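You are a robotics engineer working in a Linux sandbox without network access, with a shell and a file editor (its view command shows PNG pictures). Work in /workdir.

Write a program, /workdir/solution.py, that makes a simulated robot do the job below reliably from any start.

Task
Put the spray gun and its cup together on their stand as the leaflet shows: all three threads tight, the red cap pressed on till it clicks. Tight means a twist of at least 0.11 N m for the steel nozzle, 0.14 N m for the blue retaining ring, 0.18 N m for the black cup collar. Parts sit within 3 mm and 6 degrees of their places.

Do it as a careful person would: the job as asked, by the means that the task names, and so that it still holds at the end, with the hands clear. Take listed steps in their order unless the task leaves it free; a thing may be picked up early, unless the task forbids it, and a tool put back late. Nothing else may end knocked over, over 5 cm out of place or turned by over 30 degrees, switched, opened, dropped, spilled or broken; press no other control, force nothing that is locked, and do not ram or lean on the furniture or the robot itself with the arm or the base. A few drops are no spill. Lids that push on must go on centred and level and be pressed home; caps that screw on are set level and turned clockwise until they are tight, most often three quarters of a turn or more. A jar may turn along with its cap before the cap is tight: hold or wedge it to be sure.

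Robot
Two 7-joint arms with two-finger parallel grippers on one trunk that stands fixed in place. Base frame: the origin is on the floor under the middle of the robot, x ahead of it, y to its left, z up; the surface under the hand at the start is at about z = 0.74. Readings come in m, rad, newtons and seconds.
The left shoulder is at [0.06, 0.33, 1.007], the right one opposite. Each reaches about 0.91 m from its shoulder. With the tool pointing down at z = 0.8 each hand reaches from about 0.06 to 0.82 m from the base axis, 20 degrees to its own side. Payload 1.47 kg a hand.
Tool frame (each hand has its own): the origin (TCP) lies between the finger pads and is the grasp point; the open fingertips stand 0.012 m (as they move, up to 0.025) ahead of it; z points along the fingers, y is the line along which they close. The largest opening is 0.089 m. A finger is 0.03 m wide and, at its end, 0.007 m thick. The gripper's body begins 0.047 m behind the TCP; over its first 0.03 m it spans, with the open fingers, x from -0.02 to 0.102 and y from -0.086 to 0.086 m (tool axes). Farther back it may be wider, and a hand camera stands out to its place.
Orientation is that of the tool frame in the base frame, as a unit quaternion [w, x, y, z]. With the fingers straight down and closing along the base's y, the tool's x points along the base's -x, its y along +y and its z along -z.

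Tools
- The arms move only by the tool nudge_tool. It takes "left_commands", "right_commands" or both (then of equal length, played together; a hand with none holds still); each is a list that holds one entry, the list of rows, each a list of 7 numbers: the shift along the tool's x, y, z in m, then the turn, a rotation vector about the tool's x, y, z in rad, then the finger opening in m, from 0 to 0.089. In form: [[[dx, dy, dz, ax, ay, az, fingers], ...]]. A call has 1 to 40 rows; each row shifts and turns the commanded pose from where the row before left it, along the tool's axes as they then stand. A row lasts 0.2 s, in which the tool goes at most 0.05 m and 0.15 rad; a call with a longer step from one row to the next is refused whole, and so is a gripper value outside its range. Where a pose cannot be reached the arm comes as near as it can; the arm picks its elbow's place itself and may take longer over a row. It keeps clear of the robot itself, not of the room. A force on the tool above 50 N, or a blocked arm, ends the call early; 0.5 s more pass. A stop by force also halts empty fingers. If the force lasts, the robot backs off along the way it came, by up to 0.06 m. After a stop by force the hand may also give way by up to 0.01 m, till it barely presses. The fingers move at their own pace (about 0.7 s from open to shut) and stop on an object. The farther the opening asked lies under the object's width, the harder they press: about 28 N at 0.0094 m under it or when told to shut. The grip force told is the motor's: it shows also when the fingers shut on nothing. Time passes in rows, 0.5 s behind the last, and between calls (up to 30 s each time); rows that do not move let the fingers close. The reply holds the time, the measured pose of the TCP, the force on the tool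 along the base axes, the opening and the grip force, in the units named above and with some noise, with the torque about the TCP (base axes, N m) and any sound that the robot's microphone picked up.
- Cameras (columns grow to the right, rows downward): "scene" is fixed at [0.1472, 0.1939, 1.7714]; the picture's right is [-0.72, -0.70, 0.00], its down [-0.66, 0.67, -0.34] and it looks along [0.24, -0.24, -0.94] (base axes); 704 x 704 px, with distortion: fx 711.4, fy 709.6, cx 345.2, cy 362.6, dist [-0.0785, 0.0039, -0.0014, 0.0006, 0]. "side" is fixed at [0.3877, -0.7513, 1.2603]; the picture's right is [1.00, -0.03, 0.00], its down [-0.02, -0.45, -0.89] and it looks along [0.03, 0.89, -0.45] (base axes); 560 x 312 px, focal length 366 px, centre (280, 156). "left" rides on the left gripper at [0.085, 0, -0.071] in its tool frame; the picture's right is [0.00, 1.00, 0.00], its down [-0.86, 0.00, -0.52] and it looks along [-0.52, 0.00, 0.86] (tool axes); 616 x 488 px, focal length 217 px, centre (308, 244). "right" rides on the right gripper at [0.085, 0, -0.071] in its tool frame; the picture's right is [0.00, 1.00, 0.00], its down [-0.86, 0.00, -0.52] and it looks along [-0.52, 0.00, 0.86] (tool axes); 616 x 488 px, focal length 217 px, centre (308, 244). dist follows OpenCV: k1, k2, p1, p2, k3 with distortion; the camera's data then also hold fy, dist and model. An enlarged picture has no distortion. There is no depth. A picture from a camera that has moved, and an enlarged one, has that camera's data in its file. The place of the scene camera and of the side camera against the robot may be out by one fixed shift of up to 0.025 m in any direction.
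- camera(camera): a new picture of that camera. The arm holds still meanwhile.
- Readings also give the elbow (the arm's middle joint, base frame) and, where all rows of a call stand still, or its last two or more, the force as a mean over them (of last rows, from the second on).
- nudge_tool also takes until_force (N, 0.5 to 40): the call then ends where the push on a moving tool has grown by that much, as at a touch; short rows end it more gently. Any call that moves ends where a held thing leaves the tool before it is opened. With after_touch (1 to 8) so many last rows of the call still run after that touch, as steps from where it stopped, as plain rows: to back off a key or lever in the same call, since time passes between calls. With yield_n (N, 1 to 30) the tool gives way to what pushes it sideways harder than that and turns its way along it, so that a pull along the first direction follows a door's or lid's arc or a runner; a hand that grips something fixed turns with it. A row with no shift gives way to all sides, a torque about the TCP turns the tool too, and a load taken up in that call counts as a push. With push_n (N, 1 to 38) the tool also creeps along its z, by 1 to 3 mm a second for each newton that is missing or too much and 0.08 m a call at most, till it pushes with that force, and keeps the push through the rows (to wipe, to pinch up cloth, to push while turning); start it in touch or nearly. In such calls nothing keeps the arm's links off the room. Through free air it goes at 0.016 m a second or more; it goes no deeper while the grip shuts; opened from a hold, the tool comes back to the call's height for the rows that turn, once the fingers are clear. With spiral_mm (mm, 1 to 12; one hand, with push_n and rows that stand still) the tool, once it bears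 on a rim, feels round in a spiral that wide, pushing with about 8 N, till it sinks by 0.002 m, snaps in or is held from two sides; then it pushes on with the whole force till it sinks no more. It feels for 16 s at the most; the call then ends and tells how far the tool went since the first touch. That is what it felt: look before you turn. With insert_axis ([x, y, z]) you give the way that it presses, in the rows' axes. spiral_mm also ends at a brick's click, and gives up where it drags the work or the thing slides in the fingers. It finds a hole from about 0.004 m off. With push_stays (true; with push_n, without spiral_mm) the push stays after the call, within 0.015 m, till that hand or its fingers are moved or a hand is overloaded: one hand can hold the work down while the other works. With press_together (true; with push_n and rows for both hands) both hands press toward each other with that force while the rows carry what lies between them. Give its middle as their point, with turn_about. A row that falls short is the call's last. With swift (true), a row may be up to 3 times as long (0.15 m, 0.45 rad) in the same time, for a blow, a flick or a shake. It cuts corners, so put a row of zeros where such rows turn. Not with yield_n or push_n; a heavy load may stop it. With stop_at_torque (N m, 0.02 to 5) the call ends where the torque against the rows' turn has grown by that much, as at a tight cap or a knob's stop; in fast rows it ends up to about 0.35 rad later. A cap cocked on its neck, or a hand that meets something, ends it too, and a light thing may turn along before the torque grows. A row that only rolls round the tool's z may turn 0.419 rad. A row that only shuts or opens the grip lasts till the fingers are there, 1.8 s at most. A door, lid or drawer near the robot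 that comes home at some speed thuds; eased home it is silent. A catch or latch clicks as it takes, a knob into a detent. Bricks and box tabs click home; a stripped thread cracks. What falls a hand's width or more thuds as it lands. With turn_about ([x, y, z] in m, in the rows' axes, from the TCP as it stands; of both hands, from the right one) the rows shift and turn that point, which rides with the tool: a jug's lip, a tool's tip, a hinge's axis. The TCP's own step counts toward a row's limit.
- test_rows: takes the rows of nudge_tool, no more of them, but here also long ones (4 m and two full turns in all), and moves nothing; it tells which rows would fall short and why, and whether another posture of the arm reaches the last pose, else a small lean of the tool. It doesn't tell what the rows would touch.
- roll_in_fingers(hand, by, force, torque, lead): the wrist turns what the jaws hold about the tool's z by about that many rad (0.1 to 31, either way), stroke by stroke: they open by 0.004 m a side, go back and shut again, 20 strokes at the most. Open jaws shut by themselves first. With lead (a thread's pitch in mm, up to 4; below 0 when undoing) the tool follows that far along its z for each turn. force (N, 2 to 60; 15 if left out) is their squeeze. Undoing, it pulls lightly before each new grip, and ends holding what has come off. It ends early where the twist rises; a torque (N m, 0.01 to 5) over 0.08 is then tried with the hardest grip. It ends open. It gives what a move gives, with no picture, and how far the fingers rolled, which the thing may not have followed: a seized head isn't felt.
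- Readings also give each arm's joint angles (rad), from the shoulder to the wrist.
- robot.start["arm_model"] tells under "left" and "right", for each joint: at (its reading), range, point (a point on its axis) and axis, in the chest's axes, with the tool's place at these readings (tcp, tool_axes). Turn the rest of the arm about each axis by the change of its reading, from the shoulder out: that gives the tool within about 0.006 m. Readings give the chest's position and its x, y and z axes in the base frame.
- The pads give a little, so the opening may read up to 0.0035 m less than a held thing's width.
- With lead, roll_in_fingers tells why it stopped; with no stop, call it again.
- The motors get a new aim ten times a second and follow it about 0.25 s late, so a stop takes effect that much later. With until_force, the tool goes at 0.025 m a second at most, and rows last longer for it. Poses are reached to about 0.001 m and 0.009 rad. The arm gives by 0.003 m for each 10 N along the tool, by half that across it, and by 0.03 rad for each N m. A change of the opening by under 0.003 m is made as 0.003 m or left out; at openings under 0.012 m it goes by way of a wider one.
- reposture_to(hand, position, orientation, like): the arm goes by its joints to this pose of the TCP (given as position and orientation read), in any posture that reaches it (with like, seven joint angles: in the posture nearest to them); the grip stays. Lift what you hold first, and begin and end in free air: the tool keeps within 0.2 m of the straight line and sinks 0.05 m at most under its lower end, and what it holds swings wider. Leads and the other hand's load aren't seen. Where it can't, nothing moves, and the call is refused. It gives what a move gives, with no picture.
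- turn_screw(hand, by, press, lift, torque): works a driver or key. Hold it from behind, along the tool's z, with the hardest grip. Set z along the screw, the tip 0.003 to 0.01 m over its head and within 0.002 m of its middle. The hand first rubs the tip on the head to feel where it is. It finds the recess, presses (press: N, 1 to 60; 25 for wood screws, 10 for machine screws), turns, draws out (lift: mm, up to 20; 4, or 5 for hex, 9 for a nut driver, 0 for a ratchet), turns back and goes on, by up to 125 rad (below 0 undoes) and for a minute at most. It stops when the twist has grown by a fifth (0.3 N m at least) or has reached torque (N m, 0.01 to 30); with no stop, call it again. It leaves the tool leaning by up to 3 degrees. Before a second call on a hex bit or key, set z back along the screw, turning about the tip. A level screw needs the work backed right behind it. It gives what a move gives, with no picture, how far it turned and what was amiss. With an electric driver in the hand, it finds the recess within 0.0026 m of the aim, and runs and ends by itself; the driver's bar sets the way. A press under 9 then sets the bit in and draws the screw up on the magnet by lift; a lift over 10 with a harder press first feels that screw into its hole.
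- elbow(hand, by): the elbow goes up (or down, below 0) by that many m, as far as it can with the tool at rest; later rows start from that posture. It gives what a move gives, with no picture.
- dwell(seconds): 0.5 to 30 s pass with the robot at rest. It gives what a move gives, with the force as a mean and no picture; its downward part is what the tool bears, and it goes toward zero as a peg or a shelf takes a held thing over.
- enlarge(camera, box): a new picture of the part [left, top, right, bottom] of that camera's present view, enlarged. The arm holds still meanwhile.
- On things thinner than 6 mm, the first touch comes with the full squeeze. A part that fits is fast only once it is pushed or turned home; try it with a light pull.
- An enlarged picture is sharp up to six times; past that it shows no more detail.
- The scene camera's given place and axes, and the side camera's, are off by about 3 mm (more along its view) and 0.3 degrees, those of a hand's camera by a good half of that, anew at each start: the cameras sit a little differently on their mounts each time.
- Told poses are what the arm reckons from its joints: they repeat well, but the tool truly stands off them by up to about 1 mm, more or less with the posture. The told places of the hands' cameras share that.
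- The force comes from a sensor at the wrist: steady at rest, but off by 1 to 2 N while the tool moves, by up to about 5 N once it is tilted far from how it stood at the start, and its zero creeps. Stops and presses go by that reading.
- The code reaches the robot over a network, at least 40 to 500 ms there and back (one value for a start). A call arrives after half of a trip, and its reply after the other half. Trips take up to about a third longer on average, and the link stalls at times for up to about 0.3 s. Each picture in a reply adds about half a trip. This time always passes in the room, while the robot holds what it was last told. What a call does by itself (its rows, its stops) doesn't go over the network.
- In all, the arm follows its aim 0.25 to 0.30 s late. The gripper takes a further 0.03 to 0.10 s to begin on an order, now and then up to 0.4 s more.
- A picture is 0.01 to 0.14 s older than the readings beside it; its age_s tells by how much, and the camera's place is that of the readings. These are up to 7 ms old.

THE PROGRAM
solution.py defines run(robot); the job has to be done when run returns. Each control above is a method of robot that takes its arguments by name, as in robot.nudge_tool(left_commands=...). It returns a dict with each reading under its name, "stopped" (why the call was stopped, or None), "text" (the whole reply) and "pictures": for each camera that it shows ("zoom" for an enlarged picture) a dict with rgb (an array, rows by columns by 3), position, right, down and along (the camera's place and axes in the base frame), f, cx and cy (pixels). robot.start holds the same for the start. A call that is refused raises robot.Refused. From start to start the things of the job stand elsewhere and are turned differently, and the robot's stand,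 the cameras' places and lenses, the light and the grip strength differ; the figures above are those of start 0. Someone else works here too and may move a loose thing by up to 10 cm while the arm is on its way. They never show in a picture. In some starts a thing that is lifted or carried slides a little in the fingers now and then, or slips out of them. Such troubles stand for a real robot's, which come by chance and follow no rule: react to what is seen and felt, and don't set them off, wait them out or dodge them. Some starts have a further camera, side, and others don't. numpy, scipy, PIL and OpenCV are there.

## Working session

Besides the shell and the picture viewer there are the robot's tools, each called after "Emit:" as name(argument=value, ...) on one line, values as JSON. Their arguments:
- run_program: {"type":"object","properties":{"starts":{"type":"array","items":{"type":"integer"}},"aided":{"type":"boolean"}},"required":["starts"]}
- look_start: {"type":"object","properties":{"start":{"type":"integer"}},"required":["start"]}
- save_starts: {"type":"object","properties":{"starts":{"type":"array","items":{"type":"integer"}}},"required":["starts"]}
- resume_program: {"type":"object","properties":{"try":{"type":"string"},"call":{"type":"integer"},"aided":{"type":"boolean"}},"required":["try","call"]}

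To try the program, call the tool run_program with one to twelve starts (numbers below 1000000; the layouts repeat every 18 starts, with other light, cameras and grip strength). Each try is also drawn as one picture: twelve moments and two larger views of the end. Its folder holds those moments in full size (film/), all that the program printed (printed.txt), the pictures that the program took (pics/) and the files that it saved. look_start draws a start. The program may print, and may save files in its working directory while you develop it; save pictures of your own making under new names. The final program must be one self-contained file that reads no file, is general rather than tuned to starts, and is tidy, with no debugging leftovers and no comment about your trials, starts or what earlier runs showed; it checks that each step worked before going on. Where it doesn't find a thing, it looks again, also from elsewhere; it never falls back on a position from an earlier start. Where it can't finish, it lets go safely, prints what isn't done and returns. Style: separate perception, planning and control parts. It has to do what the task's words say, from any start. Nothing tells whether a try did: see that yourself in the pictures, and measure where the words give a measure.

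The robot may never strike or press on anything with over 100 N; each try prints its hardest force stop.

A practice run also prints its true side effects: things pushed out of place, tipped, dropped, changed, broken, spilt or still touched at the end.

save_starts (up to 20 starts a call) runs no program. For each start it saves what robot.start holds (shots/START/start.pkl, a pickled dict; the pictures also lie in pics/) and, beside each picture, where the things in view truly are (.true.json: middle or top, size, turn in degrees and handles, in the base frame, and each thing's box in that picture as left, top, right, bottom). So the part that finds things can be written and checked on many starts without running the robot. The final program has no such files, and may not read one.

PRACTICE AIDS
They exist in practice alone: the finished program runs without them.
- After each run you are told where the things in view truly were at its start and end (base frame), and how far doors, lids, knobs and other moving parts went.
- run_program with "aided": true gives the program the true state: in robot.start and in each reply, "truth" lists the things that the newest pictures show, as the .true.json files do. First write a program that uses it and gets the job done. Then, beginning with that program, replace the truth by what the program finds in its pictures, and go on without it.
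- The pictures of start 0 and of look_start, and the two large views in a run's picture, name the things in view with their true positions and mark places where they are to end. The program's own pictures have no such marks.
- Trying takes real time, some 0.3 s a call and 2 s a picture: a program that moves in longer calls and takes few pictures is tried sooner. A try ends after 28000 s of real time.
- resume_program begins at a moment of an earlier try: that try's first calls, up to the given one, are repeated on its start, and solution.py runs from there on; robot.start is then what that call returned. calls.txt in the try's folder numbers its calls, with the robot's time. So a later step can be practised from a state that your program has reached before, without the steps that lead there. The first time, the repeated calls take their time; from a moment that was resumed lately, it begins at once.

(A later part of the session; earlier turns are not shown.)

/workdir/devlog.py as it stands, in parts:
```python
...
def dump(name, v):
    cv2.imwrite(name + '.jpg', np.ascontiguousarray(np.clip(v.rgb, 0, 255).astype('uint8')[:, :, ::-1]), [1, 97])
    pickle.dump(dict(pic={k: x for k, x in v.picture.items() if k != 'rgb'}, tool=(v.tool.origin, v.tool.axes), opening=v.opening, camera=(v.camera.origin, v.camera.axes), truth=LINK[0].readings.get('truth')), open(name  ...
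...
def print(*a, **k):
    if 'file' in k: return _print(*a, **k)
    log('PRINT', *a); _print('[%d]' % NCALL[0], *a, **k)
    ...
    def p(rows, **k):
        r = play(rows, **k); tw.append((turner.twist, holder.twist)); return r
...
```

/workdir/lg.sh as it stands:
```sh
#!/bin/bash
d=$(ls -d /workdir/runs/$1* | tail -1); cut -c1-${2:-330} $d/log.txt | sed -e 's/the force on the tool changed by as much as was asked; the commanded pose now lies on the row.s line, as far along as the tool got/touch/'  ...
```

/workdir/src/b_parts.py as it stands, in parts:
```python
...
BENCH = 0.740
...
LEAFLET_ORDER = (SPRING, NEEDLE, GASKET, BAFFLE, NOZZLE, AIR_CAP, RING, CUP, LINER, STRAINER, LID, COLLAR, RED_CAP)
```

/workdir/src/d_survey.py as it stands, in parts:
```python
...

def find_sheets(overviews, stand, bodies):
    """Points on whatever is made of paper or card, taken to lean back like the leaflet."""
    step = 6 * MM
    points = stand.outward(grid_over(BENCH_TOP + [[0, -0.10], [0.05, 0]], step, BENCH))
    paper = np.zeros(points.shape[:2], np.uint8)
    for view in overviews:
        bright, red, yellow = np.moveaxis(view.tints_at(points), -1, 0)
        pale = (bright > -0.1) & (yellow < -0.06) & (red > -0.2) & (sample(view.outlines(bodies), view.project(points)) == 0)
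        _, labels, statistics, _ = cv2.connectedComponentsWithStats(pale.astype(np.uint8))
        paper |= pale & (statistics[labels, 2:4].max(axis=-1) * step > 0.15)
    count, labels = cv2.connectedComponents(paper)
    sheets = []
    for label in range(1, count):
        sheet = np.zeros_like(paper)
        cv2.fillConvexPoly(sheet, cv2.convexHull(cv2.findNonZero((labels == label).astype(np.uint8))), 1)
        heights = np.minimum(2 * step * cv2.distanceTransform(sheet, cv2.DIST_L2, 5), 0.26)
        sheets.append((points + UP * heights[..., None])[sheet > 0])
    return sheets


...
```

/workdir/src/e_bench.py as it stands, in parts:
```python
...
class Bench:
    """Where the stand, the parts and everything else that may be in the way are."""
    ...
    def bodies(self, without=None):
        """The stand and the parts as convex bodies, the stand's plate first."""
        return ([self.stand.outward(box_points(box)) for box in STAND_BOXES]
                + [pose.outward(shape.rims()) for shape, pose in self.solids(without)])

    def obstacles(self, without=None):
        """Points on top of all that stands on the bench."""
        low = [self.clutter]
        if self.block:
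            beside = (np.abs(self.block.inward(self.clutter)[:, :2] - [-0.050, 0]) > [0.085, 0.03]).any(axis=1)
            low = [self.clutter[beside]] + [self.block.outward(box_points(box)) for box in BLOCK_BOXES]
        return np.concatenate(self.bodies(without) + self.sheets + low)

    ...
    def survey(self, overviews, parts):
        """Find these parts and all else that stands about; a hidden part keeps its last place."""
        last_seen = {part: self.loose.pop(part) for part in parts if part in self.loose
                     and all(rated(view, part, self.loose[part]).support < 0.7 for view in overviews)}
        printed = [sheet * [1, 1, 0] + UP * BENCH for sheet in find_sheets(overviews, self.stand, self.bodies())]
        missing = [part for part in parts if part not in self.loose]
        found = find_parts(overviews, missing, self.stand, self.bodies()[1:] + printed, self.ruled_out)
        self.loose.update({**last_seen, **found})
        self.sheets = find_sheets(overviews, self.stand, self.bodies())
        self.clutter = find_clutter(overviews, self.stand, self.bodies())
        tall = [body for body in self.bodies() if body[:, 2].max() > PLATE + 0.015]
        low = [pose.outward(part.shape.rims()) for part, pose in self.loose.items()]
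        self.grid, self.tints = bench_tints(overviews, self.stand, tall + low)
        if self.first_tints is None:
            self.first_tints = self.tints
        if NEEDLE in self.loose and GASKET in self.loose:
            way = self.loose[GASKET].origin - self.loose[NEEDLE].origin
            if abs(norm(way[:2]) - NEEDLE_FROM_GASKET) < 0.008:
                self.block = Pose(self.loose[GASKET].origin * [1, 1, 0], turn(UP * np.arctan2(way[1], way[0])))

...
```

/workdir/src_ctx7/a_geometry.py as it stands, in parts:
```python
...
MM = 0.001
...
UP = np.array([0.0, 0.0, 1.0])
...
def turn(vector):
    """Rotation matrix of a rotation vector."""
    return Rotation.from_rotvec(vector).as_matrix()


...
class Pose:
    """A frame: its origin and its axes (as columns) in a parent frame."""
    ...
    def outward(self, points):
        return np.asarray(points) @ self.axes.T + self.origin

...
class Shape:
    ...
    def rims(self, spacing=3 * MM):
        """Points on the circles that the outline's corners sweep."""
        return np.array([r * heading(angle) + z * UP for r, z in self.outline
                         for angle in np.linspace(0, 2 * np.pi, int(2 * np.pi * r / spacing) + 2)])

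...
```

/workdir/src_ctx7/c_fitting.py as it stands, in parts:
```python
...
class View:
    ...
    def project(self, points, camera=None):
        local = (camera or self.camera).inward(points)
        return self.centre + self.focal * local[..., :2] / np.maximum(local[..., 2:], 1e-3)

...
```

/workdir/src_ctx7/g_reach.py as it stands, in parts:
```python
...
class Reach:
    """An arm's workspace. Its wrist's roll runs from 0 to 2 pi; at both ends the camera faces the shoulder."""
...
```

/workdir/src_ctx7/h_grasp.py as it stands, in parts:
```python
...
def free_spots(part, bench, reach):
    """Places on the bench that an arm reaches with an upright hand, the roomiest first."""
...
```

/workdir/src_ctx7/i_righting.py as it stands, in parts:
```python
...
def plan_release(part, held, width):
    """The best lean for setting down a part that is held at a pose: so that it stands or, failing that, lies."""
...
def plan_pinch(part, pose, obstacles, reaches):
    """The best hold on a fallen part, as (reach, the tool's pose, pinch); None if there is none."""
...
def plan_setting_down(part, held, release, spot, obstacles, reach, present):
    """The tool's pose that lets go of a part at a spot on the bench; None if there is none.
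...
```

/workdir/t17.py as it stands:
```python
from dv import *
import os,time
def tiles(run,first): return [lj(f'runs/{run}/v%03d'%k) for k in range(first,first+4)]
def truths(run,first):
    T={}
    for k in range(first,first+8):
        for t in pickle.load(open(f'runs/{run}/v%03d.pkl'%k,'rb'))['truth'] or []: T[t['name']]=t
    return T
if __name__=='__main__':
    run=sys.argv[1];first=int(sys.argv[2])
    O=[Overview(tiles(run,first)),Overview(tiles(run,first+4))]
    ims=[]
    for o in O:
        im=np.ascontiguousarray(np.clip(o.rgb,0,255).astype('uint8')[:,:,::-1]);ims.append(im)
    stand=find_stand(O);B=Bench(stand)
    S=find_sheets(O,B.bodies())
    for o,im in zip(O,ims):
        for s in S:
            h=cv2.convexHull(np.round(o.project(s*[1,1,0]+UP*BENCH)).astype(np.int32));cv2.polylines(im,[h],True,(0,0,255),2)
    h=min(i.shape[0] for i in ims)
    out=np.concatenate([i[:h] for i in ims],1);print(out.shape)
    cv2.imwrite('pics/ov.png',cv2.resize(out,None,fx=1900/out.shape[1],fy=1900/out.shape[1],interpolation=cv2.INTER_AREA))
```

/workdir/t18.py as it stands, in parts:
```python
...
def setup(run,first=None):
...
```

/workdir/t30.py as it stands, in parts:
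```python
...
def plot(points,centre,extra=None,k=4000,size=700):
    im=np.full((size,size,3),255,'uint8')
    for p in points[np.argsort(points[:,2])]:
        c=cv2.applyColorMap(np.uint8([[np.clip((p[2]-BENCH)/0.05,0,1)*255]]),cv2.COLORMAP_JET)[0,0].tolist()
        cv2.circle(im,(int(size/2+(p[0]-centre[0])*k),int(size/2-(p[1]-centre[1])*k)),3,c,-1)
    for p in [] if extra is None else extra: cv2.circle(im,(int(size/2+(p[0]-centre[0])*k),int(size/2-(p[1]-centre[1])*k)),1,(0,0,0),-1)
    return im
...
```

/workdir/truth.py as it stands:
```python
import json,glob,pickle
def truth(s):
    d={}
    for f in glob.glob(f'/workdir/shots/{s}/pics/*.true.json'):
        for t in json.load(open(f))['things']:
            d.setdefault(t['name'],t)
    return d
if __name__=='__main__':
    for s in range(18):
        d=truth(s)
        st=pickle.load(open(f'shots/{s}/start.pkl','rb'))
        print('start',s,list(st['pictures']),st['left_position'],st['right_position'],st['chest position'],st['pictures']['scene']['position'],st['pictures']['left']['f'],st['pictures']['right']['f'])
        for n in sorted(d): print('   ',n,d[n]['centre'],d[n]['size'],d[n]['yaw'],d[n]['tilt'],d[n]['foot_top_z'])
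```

```bash
cd /workdir; cp -r src src_ctx8
cat t18.py dv.py | head -80; ./lg.sh 034_start162 260 | tail -32; echo; ./lg.sh 034_start163 260 | tail -22
```

```text
# offline survey + plan test on logged runs: t18.py RUN...
from dv import *
from t17 import tiles,truths
from truth import truth
import time,re,ast,os
def setup(run,first=None):
    log=open(f'runs/{run}/log.txt').read()
    cal=[ast.literal_eval(m) for m in re.findall(r'calibrate (\(.*\))',log)][:2]
    ks=sorted(int(os.path.basename(f)[1:-4]) for f in glob.glob(f'runs/{run}/v*.jpg'))
    firsts=[k for k in ks if all(k+i in ks for i in range(8)) and k-1 not in ks]
    first=firsts[0] if first is None else firsts[first]
    O=[Overview(tiles(run,first)),Overview(tiles(run,first+4))]
    if first==firsts[0]:
        for o,c in zip(O,cal): o.camera=o.corrected(np.array(c[0])/1000)
    gun,seat=np.mean([c[1] for c in cal],0)/1000
    B=Bench(Pose(gun*[1,1,0],turn(UP*np.arctan2(*(seat-gun)[1::-1]))))
    return O,B,truths(run,first),firsts
def tf(t): return np.r_[t['centre'][:2],t['foot_top_z'][0]]
if __name__=='__main__':
  for run in sys.argv[1:]:
    O,B,T,_=setup(run);s=int(run.split('start')[1])%18
    T={**truth(s),**T}
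    st=pickle.load(open(f'shots/{s}/start.pkl','rb'))
    R=[Reach(h,st['arm_model'][h],st['chest position']) for h in('left','right')]
    t=time.time();B.survey(O,LEAFLET_ORDER)
    print(run,'L',s,'survey',round(time.time()-t),[(p.name,np.round(1000*(B.loose[p].origin-tf(T[p.name]))) if p in B.loose else None) for p in LEAFLET_ORDER if p not in B.loose or norm(B.loose[p].origin-tf(T[p.name]))>0.005],len(B.sheets),B.block is not None)
    out=[];t=time.time()
    for p in LEAFLET_ORDER: B.loose[p]=Pose(tf(T[p.name]))
    for p in LEAFLET_ORDER:
        f=B.loose[p].origin;ob=B.obstacles(p);g=plan_grasp(p,f,B.home(p.home),ob,R,[3.1,3.1])
        out.append(p.name.split()[-1][:4]+(' NONE' if g is None else ' %s l%d a%d c%d'%(g.reach.side[0],np.degrees(g.lean)+.5,g.aside*1000,min(99,1000*g.room(f,nearby(ob,f,f[2] + (g.tips - .002 if g.tips < 0 else .002)))))))
        del B.loose[p];B.fitted.append(p)
    print('  ',' | '.join(out),round(time.time()-t),flush=True)
import glob,pickle,sys
exec(''.join(open(f).read() for f in sorted(glob.glob('/workdir/src/[a-y]_*.py'))))
from rect import grid
CAM_IN_TOOL=Pose([0.085,0,-0.071],np.array([[0,1,0],[-0.8566,0,-0.516],[-0.516,0,0.8566]]).T)
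def loadview(f,opening=0.0887,err=np.zeros(6)):
    p=pickle.load(open(f,'rb'))
    if isinstance(p,dict):
        cam=Pose(p['position'],np.stack([p['right'],p['down'],p['along']],1))
        return View(p,cam*CAM_IN_TOOL.inverse(),opening,err)
    return p
def overlay(view,shape,pose,others=(),size=450,text='',pad=1.35,gamma=0.75):
    pts,n,found,tr=snap(view,shape,pose,0.4*MM,others)
    allp=view.project(pose.outward(shape.edges(pose.inward(view.camera.origin))[0]))
    c=(allp.min(0)+allp.max(0))/2;h=(allp.max(0)-allp.min(0)).max()/2*pad;k=size/2/h
    M=np.array([[k,0,size/2-k*(c[0]-.5)-.5],[0,k,size/2-k*(c[1]-.5)-.5]])
    im=cv2.warpAffine(np.ascontiguousarray(view.rgb[:,:,::-1]),M,(size,size),flags=cv2.INTER_CUBIC)
    im=(255*(im/255.)**gamma).astype('uint8')
    for p,t in zip(view.project(pose.outward(pts)),tr):
        q=(p-c)*k+size/2-.5
        cv2.circle(im,(int(q[0]*16),int(q[1]*16)),12,(0,255,0) if t>0.5 else (255,0,255),-1,cv2.LINE_AA,4)
    cv2.putText(im,text,(2,12),0,0.45,(0,0,0),3);cv2.putText(im,text,(2,12),0,0.45,(0,255,255))
    return im
def lv(f,err=None):
    d=pickle.load(open(f,'rb'));v=View(d['pic'],Pose(*d['tool']),d['opening'],np.zeros(6) if err is None else err)
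    if err is None: v.camera=Pose(*d['camera'])
    return v
def lj(f):
    d=pickle.load(open(f+'.pkl','rb'));v=View({**d['pic'],'rgb':cv2.imread(f+'.jpg')[:,:,::-1].copy()},Pose(*d['tool']),d['opening'],np.zeros(6));v.camera=Pose(*d['camera']);return v
np.set_printoptions(precision=2,suppress=True,linewidth=200)
[146] plan brass air cap [711.0, 294.0, 740.0] left roll 4.7 lean 0 aside 0 room 24 t 313.4
[152]   set aside v152 [712.2, 292.9, 786.7] [-1.12  1.18  1.14  1.92 -2.75  0.29  1.62] true ([712.0, 293.0, 758.0], 0)
[153] PRINT brass air cap ([402.0, -276.0, 754.0], 95) -> 0 off 1 43 []
[153] plan blue retaining ring [649.9, -53.0, 740.0] right roll 5.9 lean 0 aside 0 room 13 t 331.1
[159]   measure blue retaining ring v159 ([648.5, -53.0, 740.0], 'shift', [-1.5, 0.0, 0.0], 0.62) true ([0.5, 0.0, 0.0], 0)
[161]   measure blue retaining ring v161 ([648.9, -52.7, 740.0], 'shift', [0.4, 0.3, 0.0], 0.63) true ([0.1, -0.3, 0.0], 0)
[166]     right | heard: thud | F [0.2, -0.1, 0.4]
[167]     dwell right |  | F [0.1, 0.0, 0.1]
[168] DROP blue retaining ring from [648.9, -52.7, 740.0] -> ([653.0, -55.0, 753.0], 'tilt', 0)
[181] survey: missing [] sheets 2 clutter 8576 block True
[190]   anyhow blue retaining ring v186 v188 v190 at [648.3, -52.8, 748.0] score 0.00 sup 0.61 tilt 1 mid [652.7, -55.3, 753.3] true ([0.3, 0.3, -0.3], 0)
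[190] plan blue retaining ring [652.7, -55.3, 740.0] left roll 5.0 lean 0 aside 0 room 12 t 392.5
[191] PRINT blue retaining ring ([653.0, -55.0, 753.0], 0) -> 0 off 0 23 []
[191] plan grey outer cup [344.6, 193.2, 740.0] left roll 5.9 lean 0 aside 0 room 56 t 392.5
[197]   measure grey outer cup v197 ([344.0, 192.6, 740.0], 'shift', [-0.6, -0.6, 0.0], 0.55) true ([0.0, 0.4, 0.0], 0)
[199]   measure grey outer cup v199 ([343.9, 192.4, 740.0], 'shift', [-0.0, -0.2, 0.0], 0.59) true ([0.1, 0.6, 0.0], 0)
[204]     dwell right |  | F [0.0, 0.1, 0.0]
[205] DROP grey outer cup from [343.9, 192.4, 740.0] -> ([308.0, 294.0, 766.0], 'tilt', 90)
[218] survey: missing [] sheets 2 clutter 9003 block True
[227]   anyhow grey outer cup v223 v225 v227 at [312.3, 281.2, 748.0] score 0.00 sup 0.57 tilt 89 mid [308.3, 293.7, 766.0] true ([-0.3, 0.3, 0.0], 90)
[227]   pinch left roll 1.2 lean 14 slope 0 w 51.6 bite 15.0 cost 1.1 release 75 stands True [304.5, 305.2, 772.5] cpu 6
[234]   held v234 w 0.0513 true ([-0.3, -0.1, 0.2], 90)
[234] TROUBLE there is no free place for the grey outer cup
[235]   held v235 w 0.0513 true ([-0.3, -0.1, 0.2], 90)
[235] TROUBLE there is no free place for the grey outer cup
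[236]   held v236 w 0.0513 true ([-0.3, -0.1, 0.2], 90)
[236] TROUBLE there is no free place for the grey outer cup
[237] PRINT grey outer cup ([308.0, 294.0, 766.0], 90) -> 90 off False 32 ['there is no free place for the grey outer cup', 'there is no free place for the grey outer cup', 'there is no free place for the grey outer cup', 'FAILED']
[238]   held v238 w 0.0513 true ([-0.3, -0.1, 0.2], 90)
[238] PRINT stuck there is no free place for the grey outer cup
[239]   held v239 w 0.0513 true ([-0.3, -0.1, 0.2], 90)
[239] PRINT While clearing up: there is no free place for the grey outer cup.

[325]   anyhow green strainer v321 v323 v325 at [442.0, 265.5, 748.0] score 0.00 sup 0.69 tilt 0 mid [438.7, 265.5, 751.0] true ([-0.7, -0.5, 0.0], 0)
[325] plan green strainer [438.7, 265.5, 740.0] left roll 1.3 lean 0 aside 0 room 42 t 723.4
[326] PRINT green strainer ([438.0, 265.0, 751.0], 0) -> 0 off 1 23 []
[326] plan red spout cap [622.0, -213.0, 740.0] right roll 0.9 lean 0 aside 0 room 21 t 723.4
[332]   measure red spout cap v332 ([621.5, -213.1, 740.0], 'shift', [-0.5, -0.1, 0.0], 0.92) true ([0.5, 0.1, 0.0], 0)
[334]   measure red spout cap v334 ([621.7, -213.1, 740.0], 'shift', [0.1, 0.0, 0.0], 0.89) true ([0.3, 0.1, 0.0], 0)
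[339]     dwell right |  | F [-0.1, 0.3, -0.8]
[340] DROP red spout cap from [621.7, -213.1, 740.0] -> ([590.0, -246.0, 748.0], 'tilt', 180)
[353] survey: missing [] sheets 2 clutter 8175 block True
[362]   anyhow red spout cap v358 v360 v362 at [589.9, -244.5, 748.0] score 0.00 sup 0.76 tilt 178 mid [589.9, -245.9, 748.4] true ([0.1, -0.1, -0.4], 180)
[362]   pinch right roll 0.7 lean 21 slope 0 w 21.8 bite 7.9 cost 6.5 release 65 stands False [579.2, -239.6, 769.3] cpu 5
[372]   held v372 w 0.0212 true ([-0.0, -0.2, 0.1], 180)
[372] TROUBLE there is no free place for the red spout cap
[373]   held v373 w 0.0212 true ([-0.0, -0.2, 0.1], 180)
[373] TROUBLE there is no free place for the red spout cap
[374]   held v374 w 0.0212 true ([-0.0, -0.2, 0.1], 180)
[374] TROUBLE there is no free place for the red spout cap
[375] PRINT red spout cap ([590.0, -246.0, 748.0], 180) -> 180 off False 35 ['there is no free place for the red spout cap', 'there is no free place for the red spout cap', 'there is no free place for the red spout cap', 'FAILED']
[376]   held v376 w 0.0212 true ([-0.0, -0.2, 0.1], 180)
[376] PRINT stuck there is no free place for the red spout cap
[377]   held v377 w 0.0212 true ([-0.0, -0.2, 0.1], 180)
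[377] PRINT While clearing up: there is no free place for the red spout cap.
```

View /workdir/runs/033_start147/film.png

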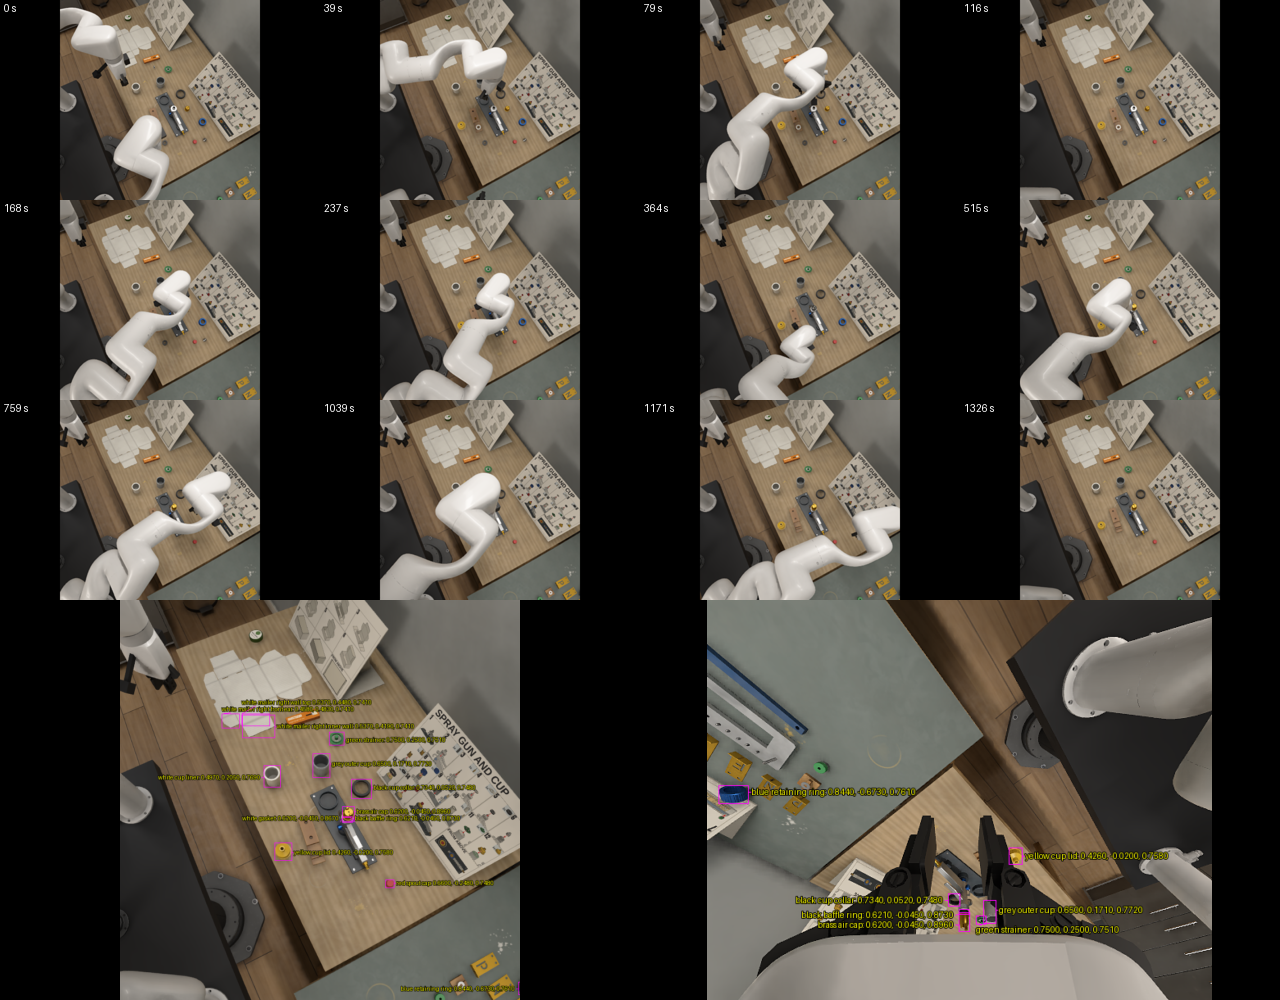

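```bash
cd /workdir; cat > t31.py <<'E'
# offline: pinch + setting down from a pinch dump. t31.py run call
from t30 import *
def stand_of(run):
    log=open(f'runs/{run}/log.txt').read()
    cal=[ast.literal_eval(m) for m in re.findall(r'calibrate (\(.*\))',log)][:2]
    gun,seat=np.mean([c[1] for c in cal],0)/1000
    return Pose(gun*[1,1,0],turn(UP*np.arctan2(*(seat-gun)[1::-1])))
def case(run,call):
    name,o,ax,ob=pickle.load(open(f'runs/{run}/pinch_{call}.pkl','rb'));part={p.name:p for p in LEAFLET_ORDER}[name]
    s=int(run.split('start')[1])%18;st=pickle.load(open(f'shots/{s}/start.pkl','rb'))
    R=[Reach(h,st['arm_model'][h],st['chest position']) for h in('left','right')]
    b=Bench(stand_of(run));ob=ob.astype(float);b.obstacles=lambda without=None:ob
    return part,Pose(o,ax),b,R
if __name__=='__main__':
  ims=[]
  for run,call in (('034_start162',227),('034_start163',362)):
    part,pose,b,R=case(run,call);ob=b.obstacles()
    reach,tool,pn=plan_pinch(part,pose,ob,R);rel=plan_release(part,pn.held,pn.width)
    sp=free_spots(part,b,reach);print(len(sp),np.degrees(rel.lean),rel.height,rel.opening)
    ok=[s for s in sp if plan_setting_down(part,pn.held,rel,s,ob,reach,3)];print(np.array(ok))
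    ims.append(plot(ob,[.55,0.05],sp,k=750))
  cv2.imwrite('pics/g.png',np.hstack(ims))
E
python3 t31.py
```

```text
31 75.0 0.04397641657801532 0.0616
[]
91 65.0 0.024914943751482344 0.0318
[]
```

View /workdir/pics/g.png

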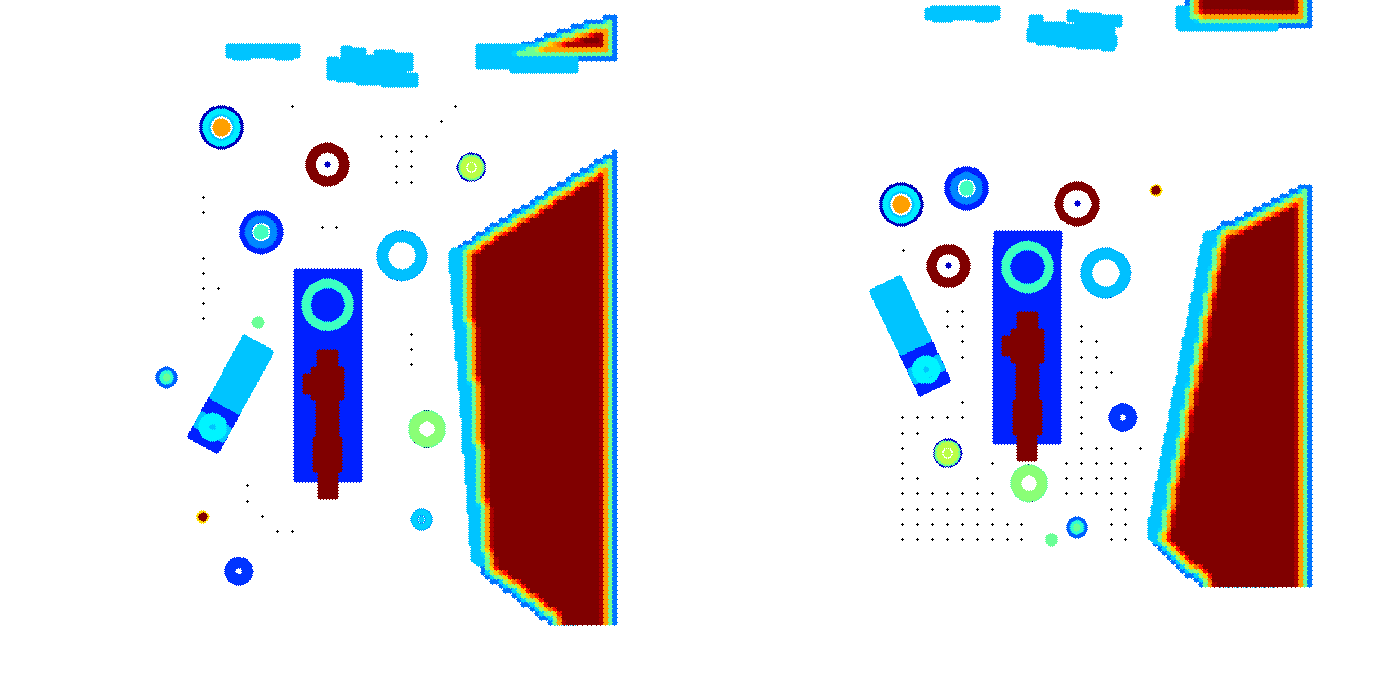

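```bash
cd /workdir; ./lg.sh 034_start157 230 | grep -n -i -A14 "DROP white cup liner" | head -40; ls runs/034_start157/pinch* runs/033_start152/pinch*; grep -h "TROUBLE\|anyhow none" runs/034_*/log.txt | cut -c1-190 | head -70
```

```text
73:[331] DROP white cup liner from [681.1, -9.1, 740.0] -> ([728.0, 25.0, 763.0], 'tilt', 87)
74-[344] survey: missing [] sheets 1 clutter 6035 block True
75-[353]   anyhow white cup liner v349 v351 v353 at [736.0, 24.1, 748.0] score 0.00 sup 0.68 tilt 86 mid [728.0, 24.6, 763.7] true ([-0.0, 0.4, -0.7], 87)
76-[353]   pinch None None cpu 47
77-[353] plan grey outer cup [668.7, 77.9, 740.0] left roll 1.3 lean 0 aside 0 room 20 t 862.6
78-[355]   measure grey outer cup v355 ([668.4, 77.8, 740.0], 'shift', [-0.3, -0.1, 0.0], 0.55) true ([0.6, 0.2, 0.0], 0)
79-[357]   measure grey outer cup v357 ([668.7, 77.5, 740.0], 'shift', [0.3, -0.3, 0.0], 0.54) true ([0.3, 0.5, 0.0], 0)
80-[363]   held v363 w 0.0517 true ([-0.1, 0.3, 0.1], 0)
81-[363] plan grey outer cup [462.6, 273.7, 740.0] left roll 1.3 lean 0 aside 0 room 63 t 906.6
82-[368]   set aside v368 [464.3, 272.5, 823.9] [ 0.91 -0.13 -0.76  2.4  -0.12  0.84  1.92] true ([463.0, 273.0, 772.0], 0)
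83-[368]   pinch None None cpu 40
84-[368] TROUBLE there is no room for the fingers at the white cup liner
85-[381] survey: missing [] sheets 1 clutter 7817 block True
86-[390]   anyhow white cup liner v386 v388 v390 at [736.0, 26.1, 748.0] score 0.00 sup 0.72 tilt 86 mid [728.0, 24.7, 763.7] true ([-0.0, 0.3, -0.7], 87)
87-[390]   pinch None None cpu 46
runs/033_start152/pinch_112.pkl
runs/033_start152/pinch_134.pkl
runs/033_start152/pinch_156.pkl
runs/033_start152/pinch_178.pkl
runs/033_start152/pinch_200.pkl
runs/033_start152/pinch_222.pkl
runs/034_start157/pinch_135.pkl
runs/034_start157/pinch_157.pkl
runs/034_start157/pinch_211.pkl
runs/034_start157/pinch_235.pkl
runs/034_start157/pinch_353.pkl
runs/034_start157/pinch_368.pkl
runs/034_start157/pinch_390.pkl
runs/034_start157/pinch_412.pkl
runs/034_start157/pinch_81.pkl
[368] TROUBLE there is no room for the fingers at the white cup liner
[390] TROUBLE there is no room for the fingers at the white cup liner
[412] TROUBLE there is no room for the fingers at the white cup liner
[175] TROUBLE the fingers did not close on the fallen grey outer cup
[88]   anyhow none steel nozzle v084 v086 v088 at [843.5, 148.9, 748.0] true ([776.0, -494.0, 750.0], 90)
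[94]   anyhow none steel nozzle v090 v092 v094 at [873.5, 156.9, 748.0] true ([776.0, -494.0, 750.0], 90)
[100]   anyhow none steel nozzle v096 v098 v100 at [813.5, 140.9, 748.0] true ([776.0, -494.0, 750.0], 90)
[108] TROUBLE there is no room for the fingers at the steel nozzle
[142]   anyhow none steel nozzle v138 v140 v142 at [899.5, -63.1, 748.0] true ([776.0, -494.0, 750.0], 90)
[150]   anyhow none steel nozzle v146 v148 v150 at [899.5, -145.1, 748.0] true ([776.0, -494.0, 750.0], 90)
[156]   anyhow none steel nozzle v152 v154 v156 at [899.5, -109.1, 748.0] true ([776.0, -494.0, 750.0], 90)
[166]   anyhow none steel nozzle v162 v164 v166 at [569.3, 4.2, 878.0] true ([776.0, -494.0, 750.0], 90)
[166] TROUBLE the steel nozzle was not found
[188]   anyhow none steel nozzle v184 v186 v188 at [899.5, -123.1, 748.0] true ([776.0, -494.0, 750.0], 90)
[196]   anyhow none steel nozzle v192 v194 v196 at [899.5, -189.1, 748.0] true ([776.0, -494.0, 750.0], 90)
[206]   anyhow none steel nozzle v202 v204 v206 at [899.5, 126.9, 748.0] true ([776.0, -494.0, 750.0], 90)
[206] TROUBLE the steel nozzle was not found
[354]   anyhow none grey outer cup v350 v352 v354 at [851.5, 150.9, 748.0] true ([142.0, 451.0, 26.0], 90)
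[364] TROUBLE there is no room for the fingers at the grey outer cup
[386]   anyhow none grey outer cup v382 v384 v386 at [897.5, -65.1, 748.0] true ([142.0, 451.0, 26.0], 90)
[394]   anyhow none grey outer cup v390 v392 v394 at [899.5, -139.1, 748.0] true ([142.0, 451.0, 26.0], 90)
[404]   anyhow none grey outer cup v400 v402 v404 at [899.5, 152.9, 748.0] true ([142.0, 451.0, 26.0], 90)
[414] TROUBLE there is no room for the fingers at the grey outer cup
[436] TROUBLE there is no room for the fingers at the grey outer cup
[474]   anyhow none yellow cup lid v470 v472 v474 at [861.5, 150.9, 748.0] true ([123.0, 117.0, 63.0], 126)
[484]   anyhow none yellow cup lid v480 v482 v484 at [847.5, -69.1, 748.0] true ([123.0, 117.0, 63.0], 126)
[494]   anyhow none yellow cup lid v490 v492 v494 at [374.3, 112.4, 897.7] true ([123.0, 117.0, 63.0], 126)
[494] TROUBLE the yellow cup lid was not found
[516]   anyhow none yellow cup lid v512 v514 v516 at [893.5, 152.9, 748.0] true ([123.0, 117.0, 63.0], 126)
[526]   anyhow none yellow cup lid v522 v524 v526 at [899.5, -59.1, 748.0] true ([123.0, 117.0, 63.0], 126)
[536]   anyhow none yellow cup lid v532 v534 v536 at [847.5, 146.9, 748.0] true ([123.0, 117.0, 63.0], 126)
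[544]   anyhow none yellow cup lid v540 v542 v544 at [569.5, 109.8, 748.0] true ([123.0, 117.0, 63.0], 126)
[544] TROUBLE the yellow cup lid was not found
[566]   anyhow none yellow cup lid v562 v564 v566 at [897.5, 138.9, 748.0] true ([123.0, 117.0, 63.0], 126)
[576]   anyhow none yellow cup lid v572 v574 v576 at [899.5, -147.1, 748.0] true ([123.0, 117.0, 63.0], 126)
[586]   anyhow none yellow cup lid v582 v584 v586 at [893.4, 184.9, 748.0] true ([123.0, 117.0, 63.0], 126)
[586] TROUBLE the yellow cup lid was not found
[234] TROUBLE there is no free place for the grey outer cup
[235] TROUBLE there is no free place for the grey outer cup
[236] TROUBLE there is no free place for the grey outer cup
[372] TROUBLE there is no free place for the red spout cap
[373] TROUBLE there is no free place for the red spout cap
[374] TROUBLE there is no free place for the red spout cap
```

```bash
cd /workdir; cat > t32.py <<'E'
from t31 import *
ims=[]
for run,call in (('034_start157',390),('033_start152',112)):
    part,pose,b,R=case(run,call);ob=b.obstacles();m=pose.outward(part.middle)
    ims.append(plot(ob,m,pose.outward(part.shape.rims()),k=2000,size=600));print(m,pose.axes[:,2])
v=cv2.imread('runs/034_start157/v388.jpg');ims.append(cv2.resize(v,(757,600)))
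cv2.imwrite('pics/g.png',np.hstack(ims))
E
python3 t32.py
```

```text
[0.73 0.02 0.76] [0.8  0.6  0.06]
[0.47 0.11 0.75] [-0.02  1.    0.05]
```

View /workdir/pics/g.png

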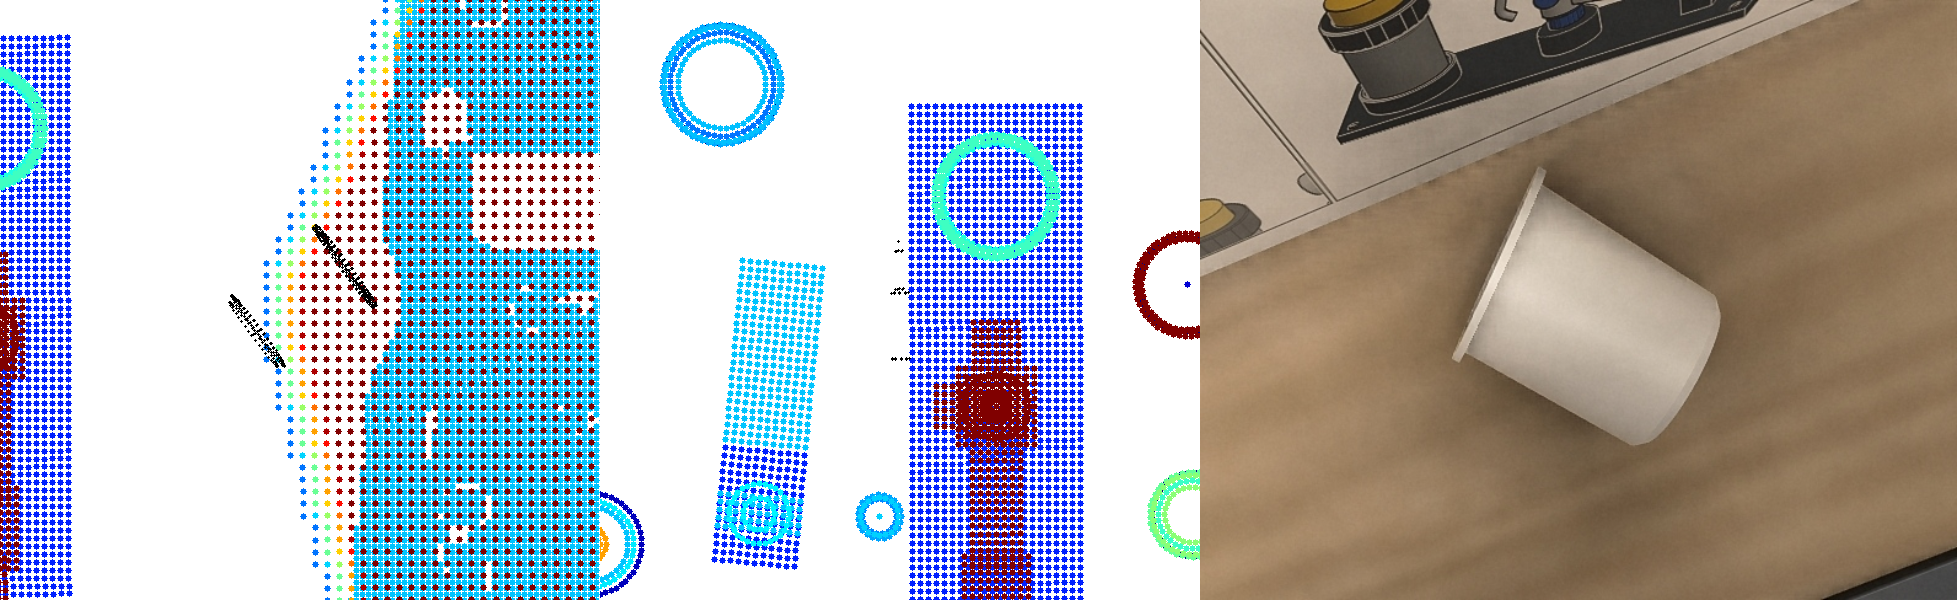

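```bash
cd /workdir; python3 - <<'E'
import re
def sub(f,a,b):
    s=open(f).read(); assert s.count(a)==1,(f,a,s.count(a)); open(f,'w').write(s.replace(a,b))
# sheets: small pale things that touch a sheet are no part of it
sub('src/d_survey.py','''    """Points on whatever is made of paper or card, taken to lean back like the leaflet."""
    step = 6 * MM
''','''    """Points on whatever is made of paper or card, taken to lean back like the leaflet.

    Dark drawings are filled in, and then pale things of a part's size that touch a sheet are cut off it.
    """
    step, square = 6 * MM, np.ones((15, 15), np.uint8)
''')
sub('src/d_survey.py','''        paper |= pale & (statistics[labels, 2:4].max(axis=-1) * step > 0.15)
''','''        large = (pale & (statistics[labels, 2:4].max(axis=-1) * step > 0.15)).astype(np.uint8)
        paper |= cv2.morphologyEx(cv2.morphologyEx(large, cv2.MORPH_CLOSE, square), cv2.MORPH_OPEN, square)
''')
sub('src/e_bench.py','''        printed = [sheet * [1, 1, 0] + UP * BENCH for sheet in find_sheets(overviews, self.stand, self.bodies())]
''','''        self.sheets = find_sheets(overviews, self.stand, self.bodies())
        printed = [sheet * [1, 1, 0] + UP * BENCH for sheet in self.sheets]
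''')
sub('src/e_bench.py','''        self.sheets = find_sheets(overviews, self.stand, self.bodies())
        self.clutter = find''','''        self.clutter = find''')
sub('src/e_bench.py','tall + low)','tall + low + printed)')
E
cat > t33.py <<'E'
# sheets, old against new, drawn on the overviews: t33.py run:index ...
from t18 import *
old={};exec(''.join(open(f).read() for f in sorted(glob.glob('/workdir/src_ctx8/[a-y]_*.py'))),old)
ims=[]
for a in sys.argv[1:]:
    run,k=a.split(':');O,B,T,firsts=setup(run,int(k));v=O[0]
    im=np.clip(v.rgb,0,255).astype('uint8')[:,:,::-1].copy()
    for f,c in((old['find_sheets'],(0,0,255)),(find_sheets,(0,255,0))):
        for s in f(O,B.stand,B.bodies()):
            cv2.polylines(im,[cv2.convexHull(v.project(s*[1,1,0]+UP*BENCH).astype('int32'))],True,c,3)
    cv2.putText(im,a,(5,40),0,1.3,(0,255,255),3);ims.append(cv2.resize(im,(480,320),interpolation=cv2.INTER_AREA))
while len(ims)%4: ims.append(0*ims[0])
cv2.imwrite('pics/g.png',np.vstack([np.hstack(ims[i:i+4]) for i in range(0,len(ims),4)]))
E
python3 - <<'E'
import glob,os
ks=sorted(int(os.path.basename(f)[1:-4]) for f in glob.glob('/workdir/runs/034_start157/v*.jpg'))
print([k for k in ks if all(k+i in ks for i in range(8)) and k-1 not in ks])
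E
time python3 t33.py 034_start157:-3 $(for i in 144 145 146 147 148 149 150 151 152 153 154 155; do echo 033_start$i:0; done) $(for i in 156 158 159 160 161 162 163; do echo 034_start$i:0; done)
```

```text
[5, 65, 119, 195, 266, 302, 337, 374, 396, 435]
real	0m27.692s
user	0m24.276s
sys	0m1.072s
```

View /workdir/pics/g.png

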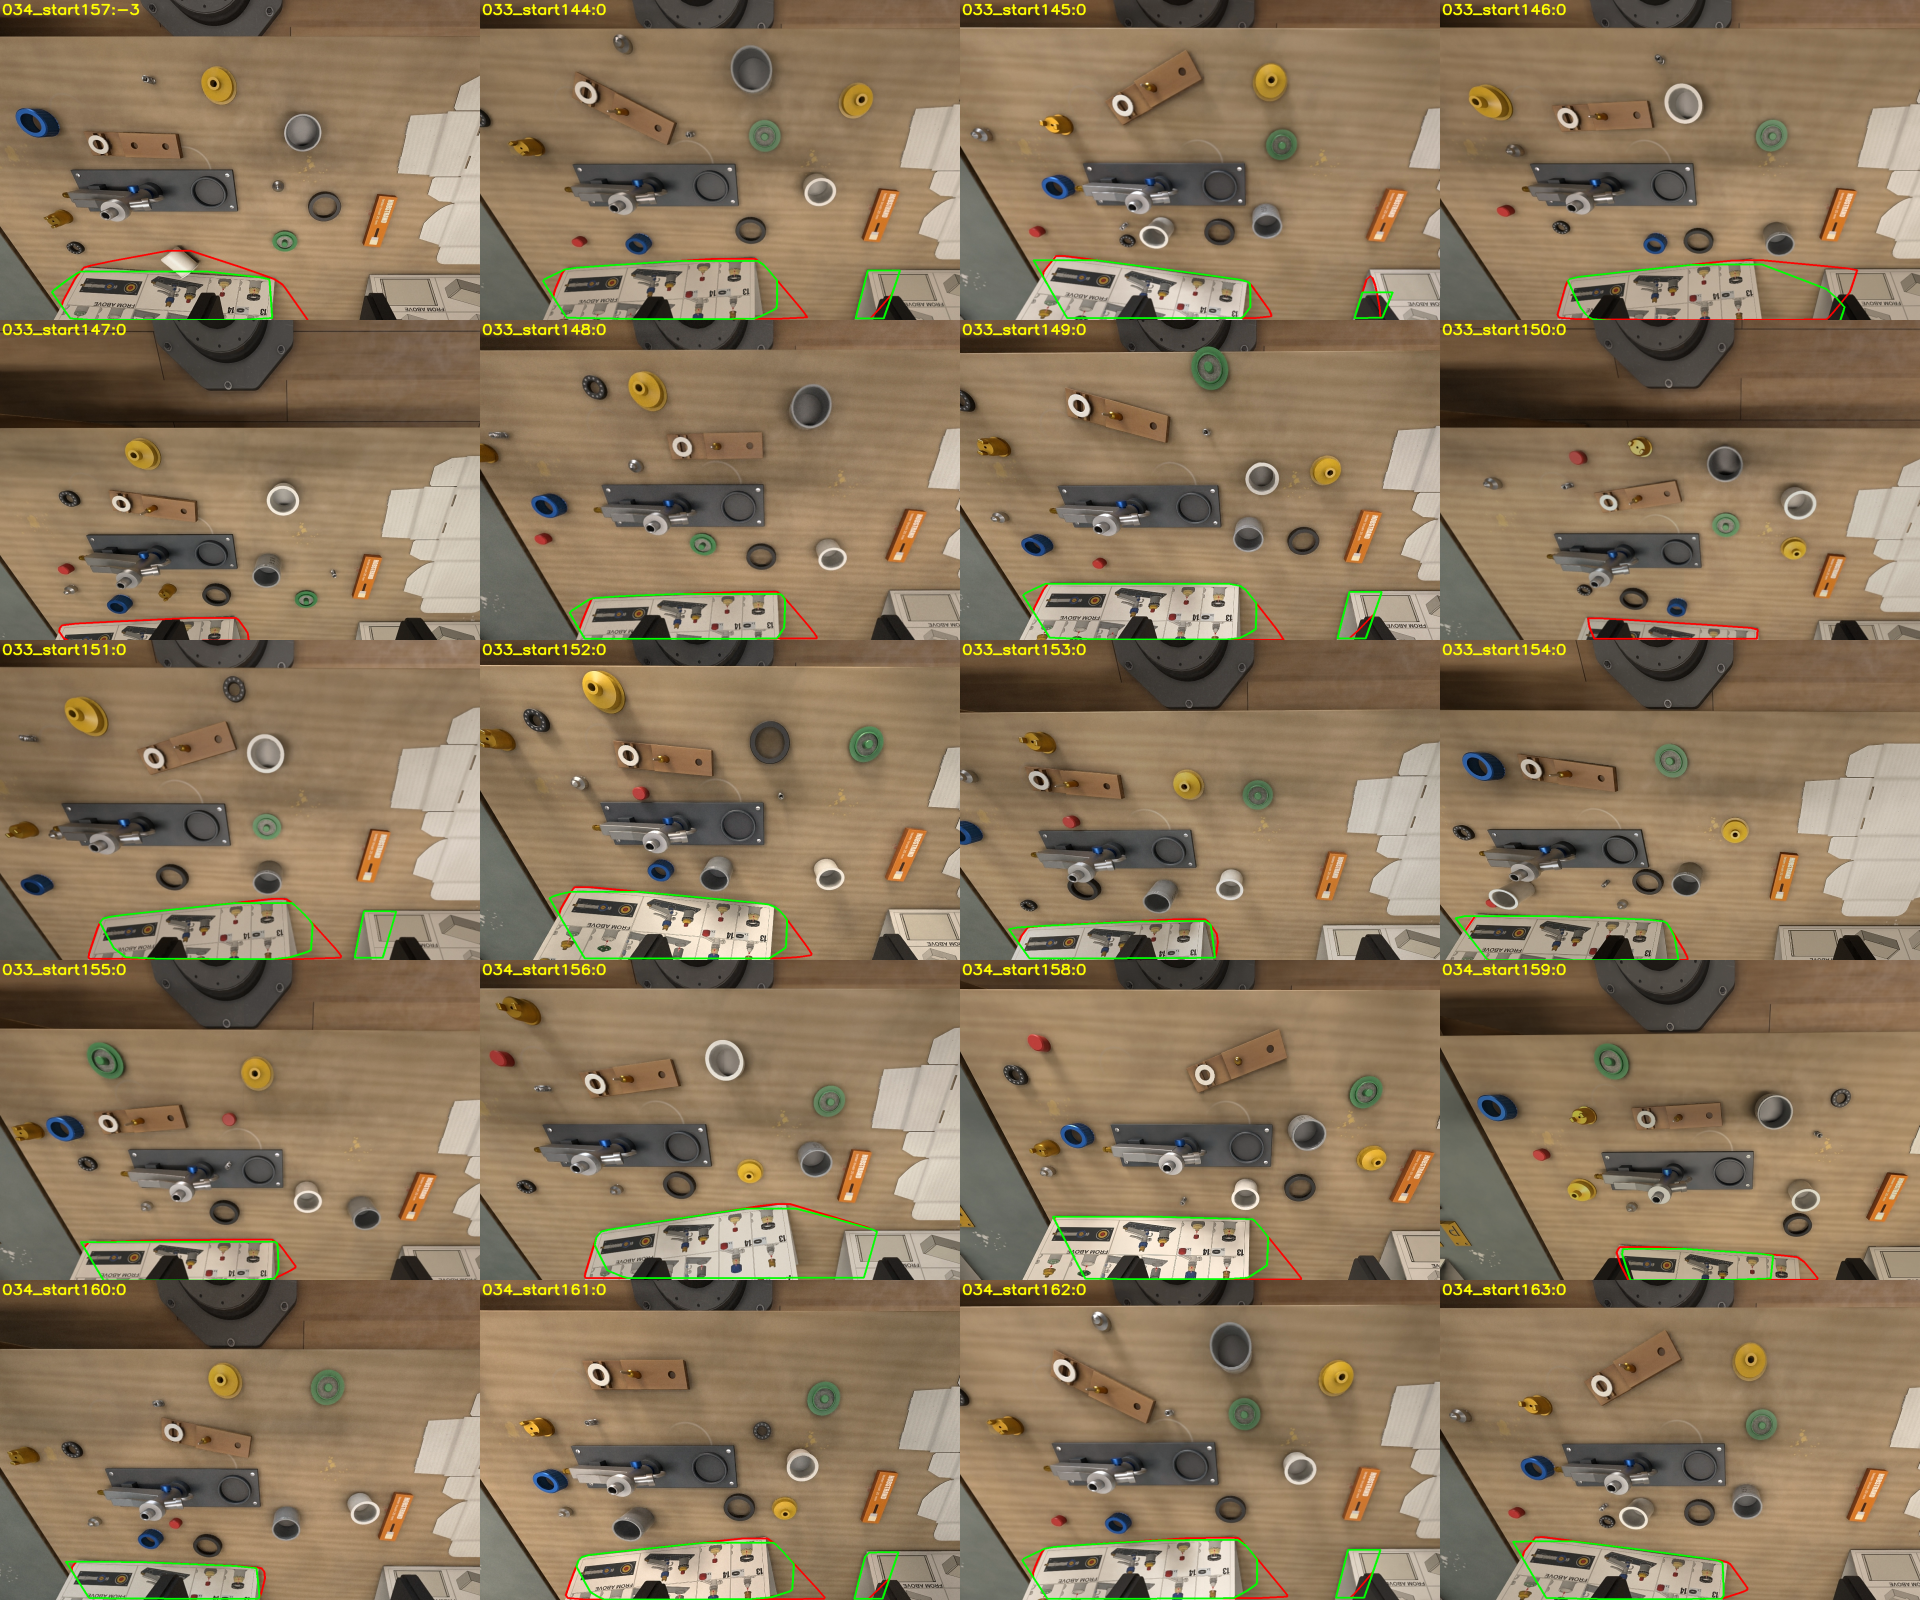

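```bash
cd /workdir; cat > ed.py <<'E'
def sub(f,a,b):
    f='/workdir/src/'+f; s=open(f).read(); assert s.count(a)==1,(f,a,s.count(a)); open(f,'w').write(s.replace(a,b))
E
python3 - <<'E'
from ed import sub
sub('d_survey.py','cv2.MORPH_OPEN, square)','cv2.MORPH_OPEN, square[:, :1])')
E
python3 t33.py 034_start157:-3 034_start157:-2 034_start157:-4 $(for i in 145 146 147 150 152 155; do echo 033_start$i:0; done) $(for i in 156 159 163; do echo 034_start$i:0; done)
```

```text
(no output)
```

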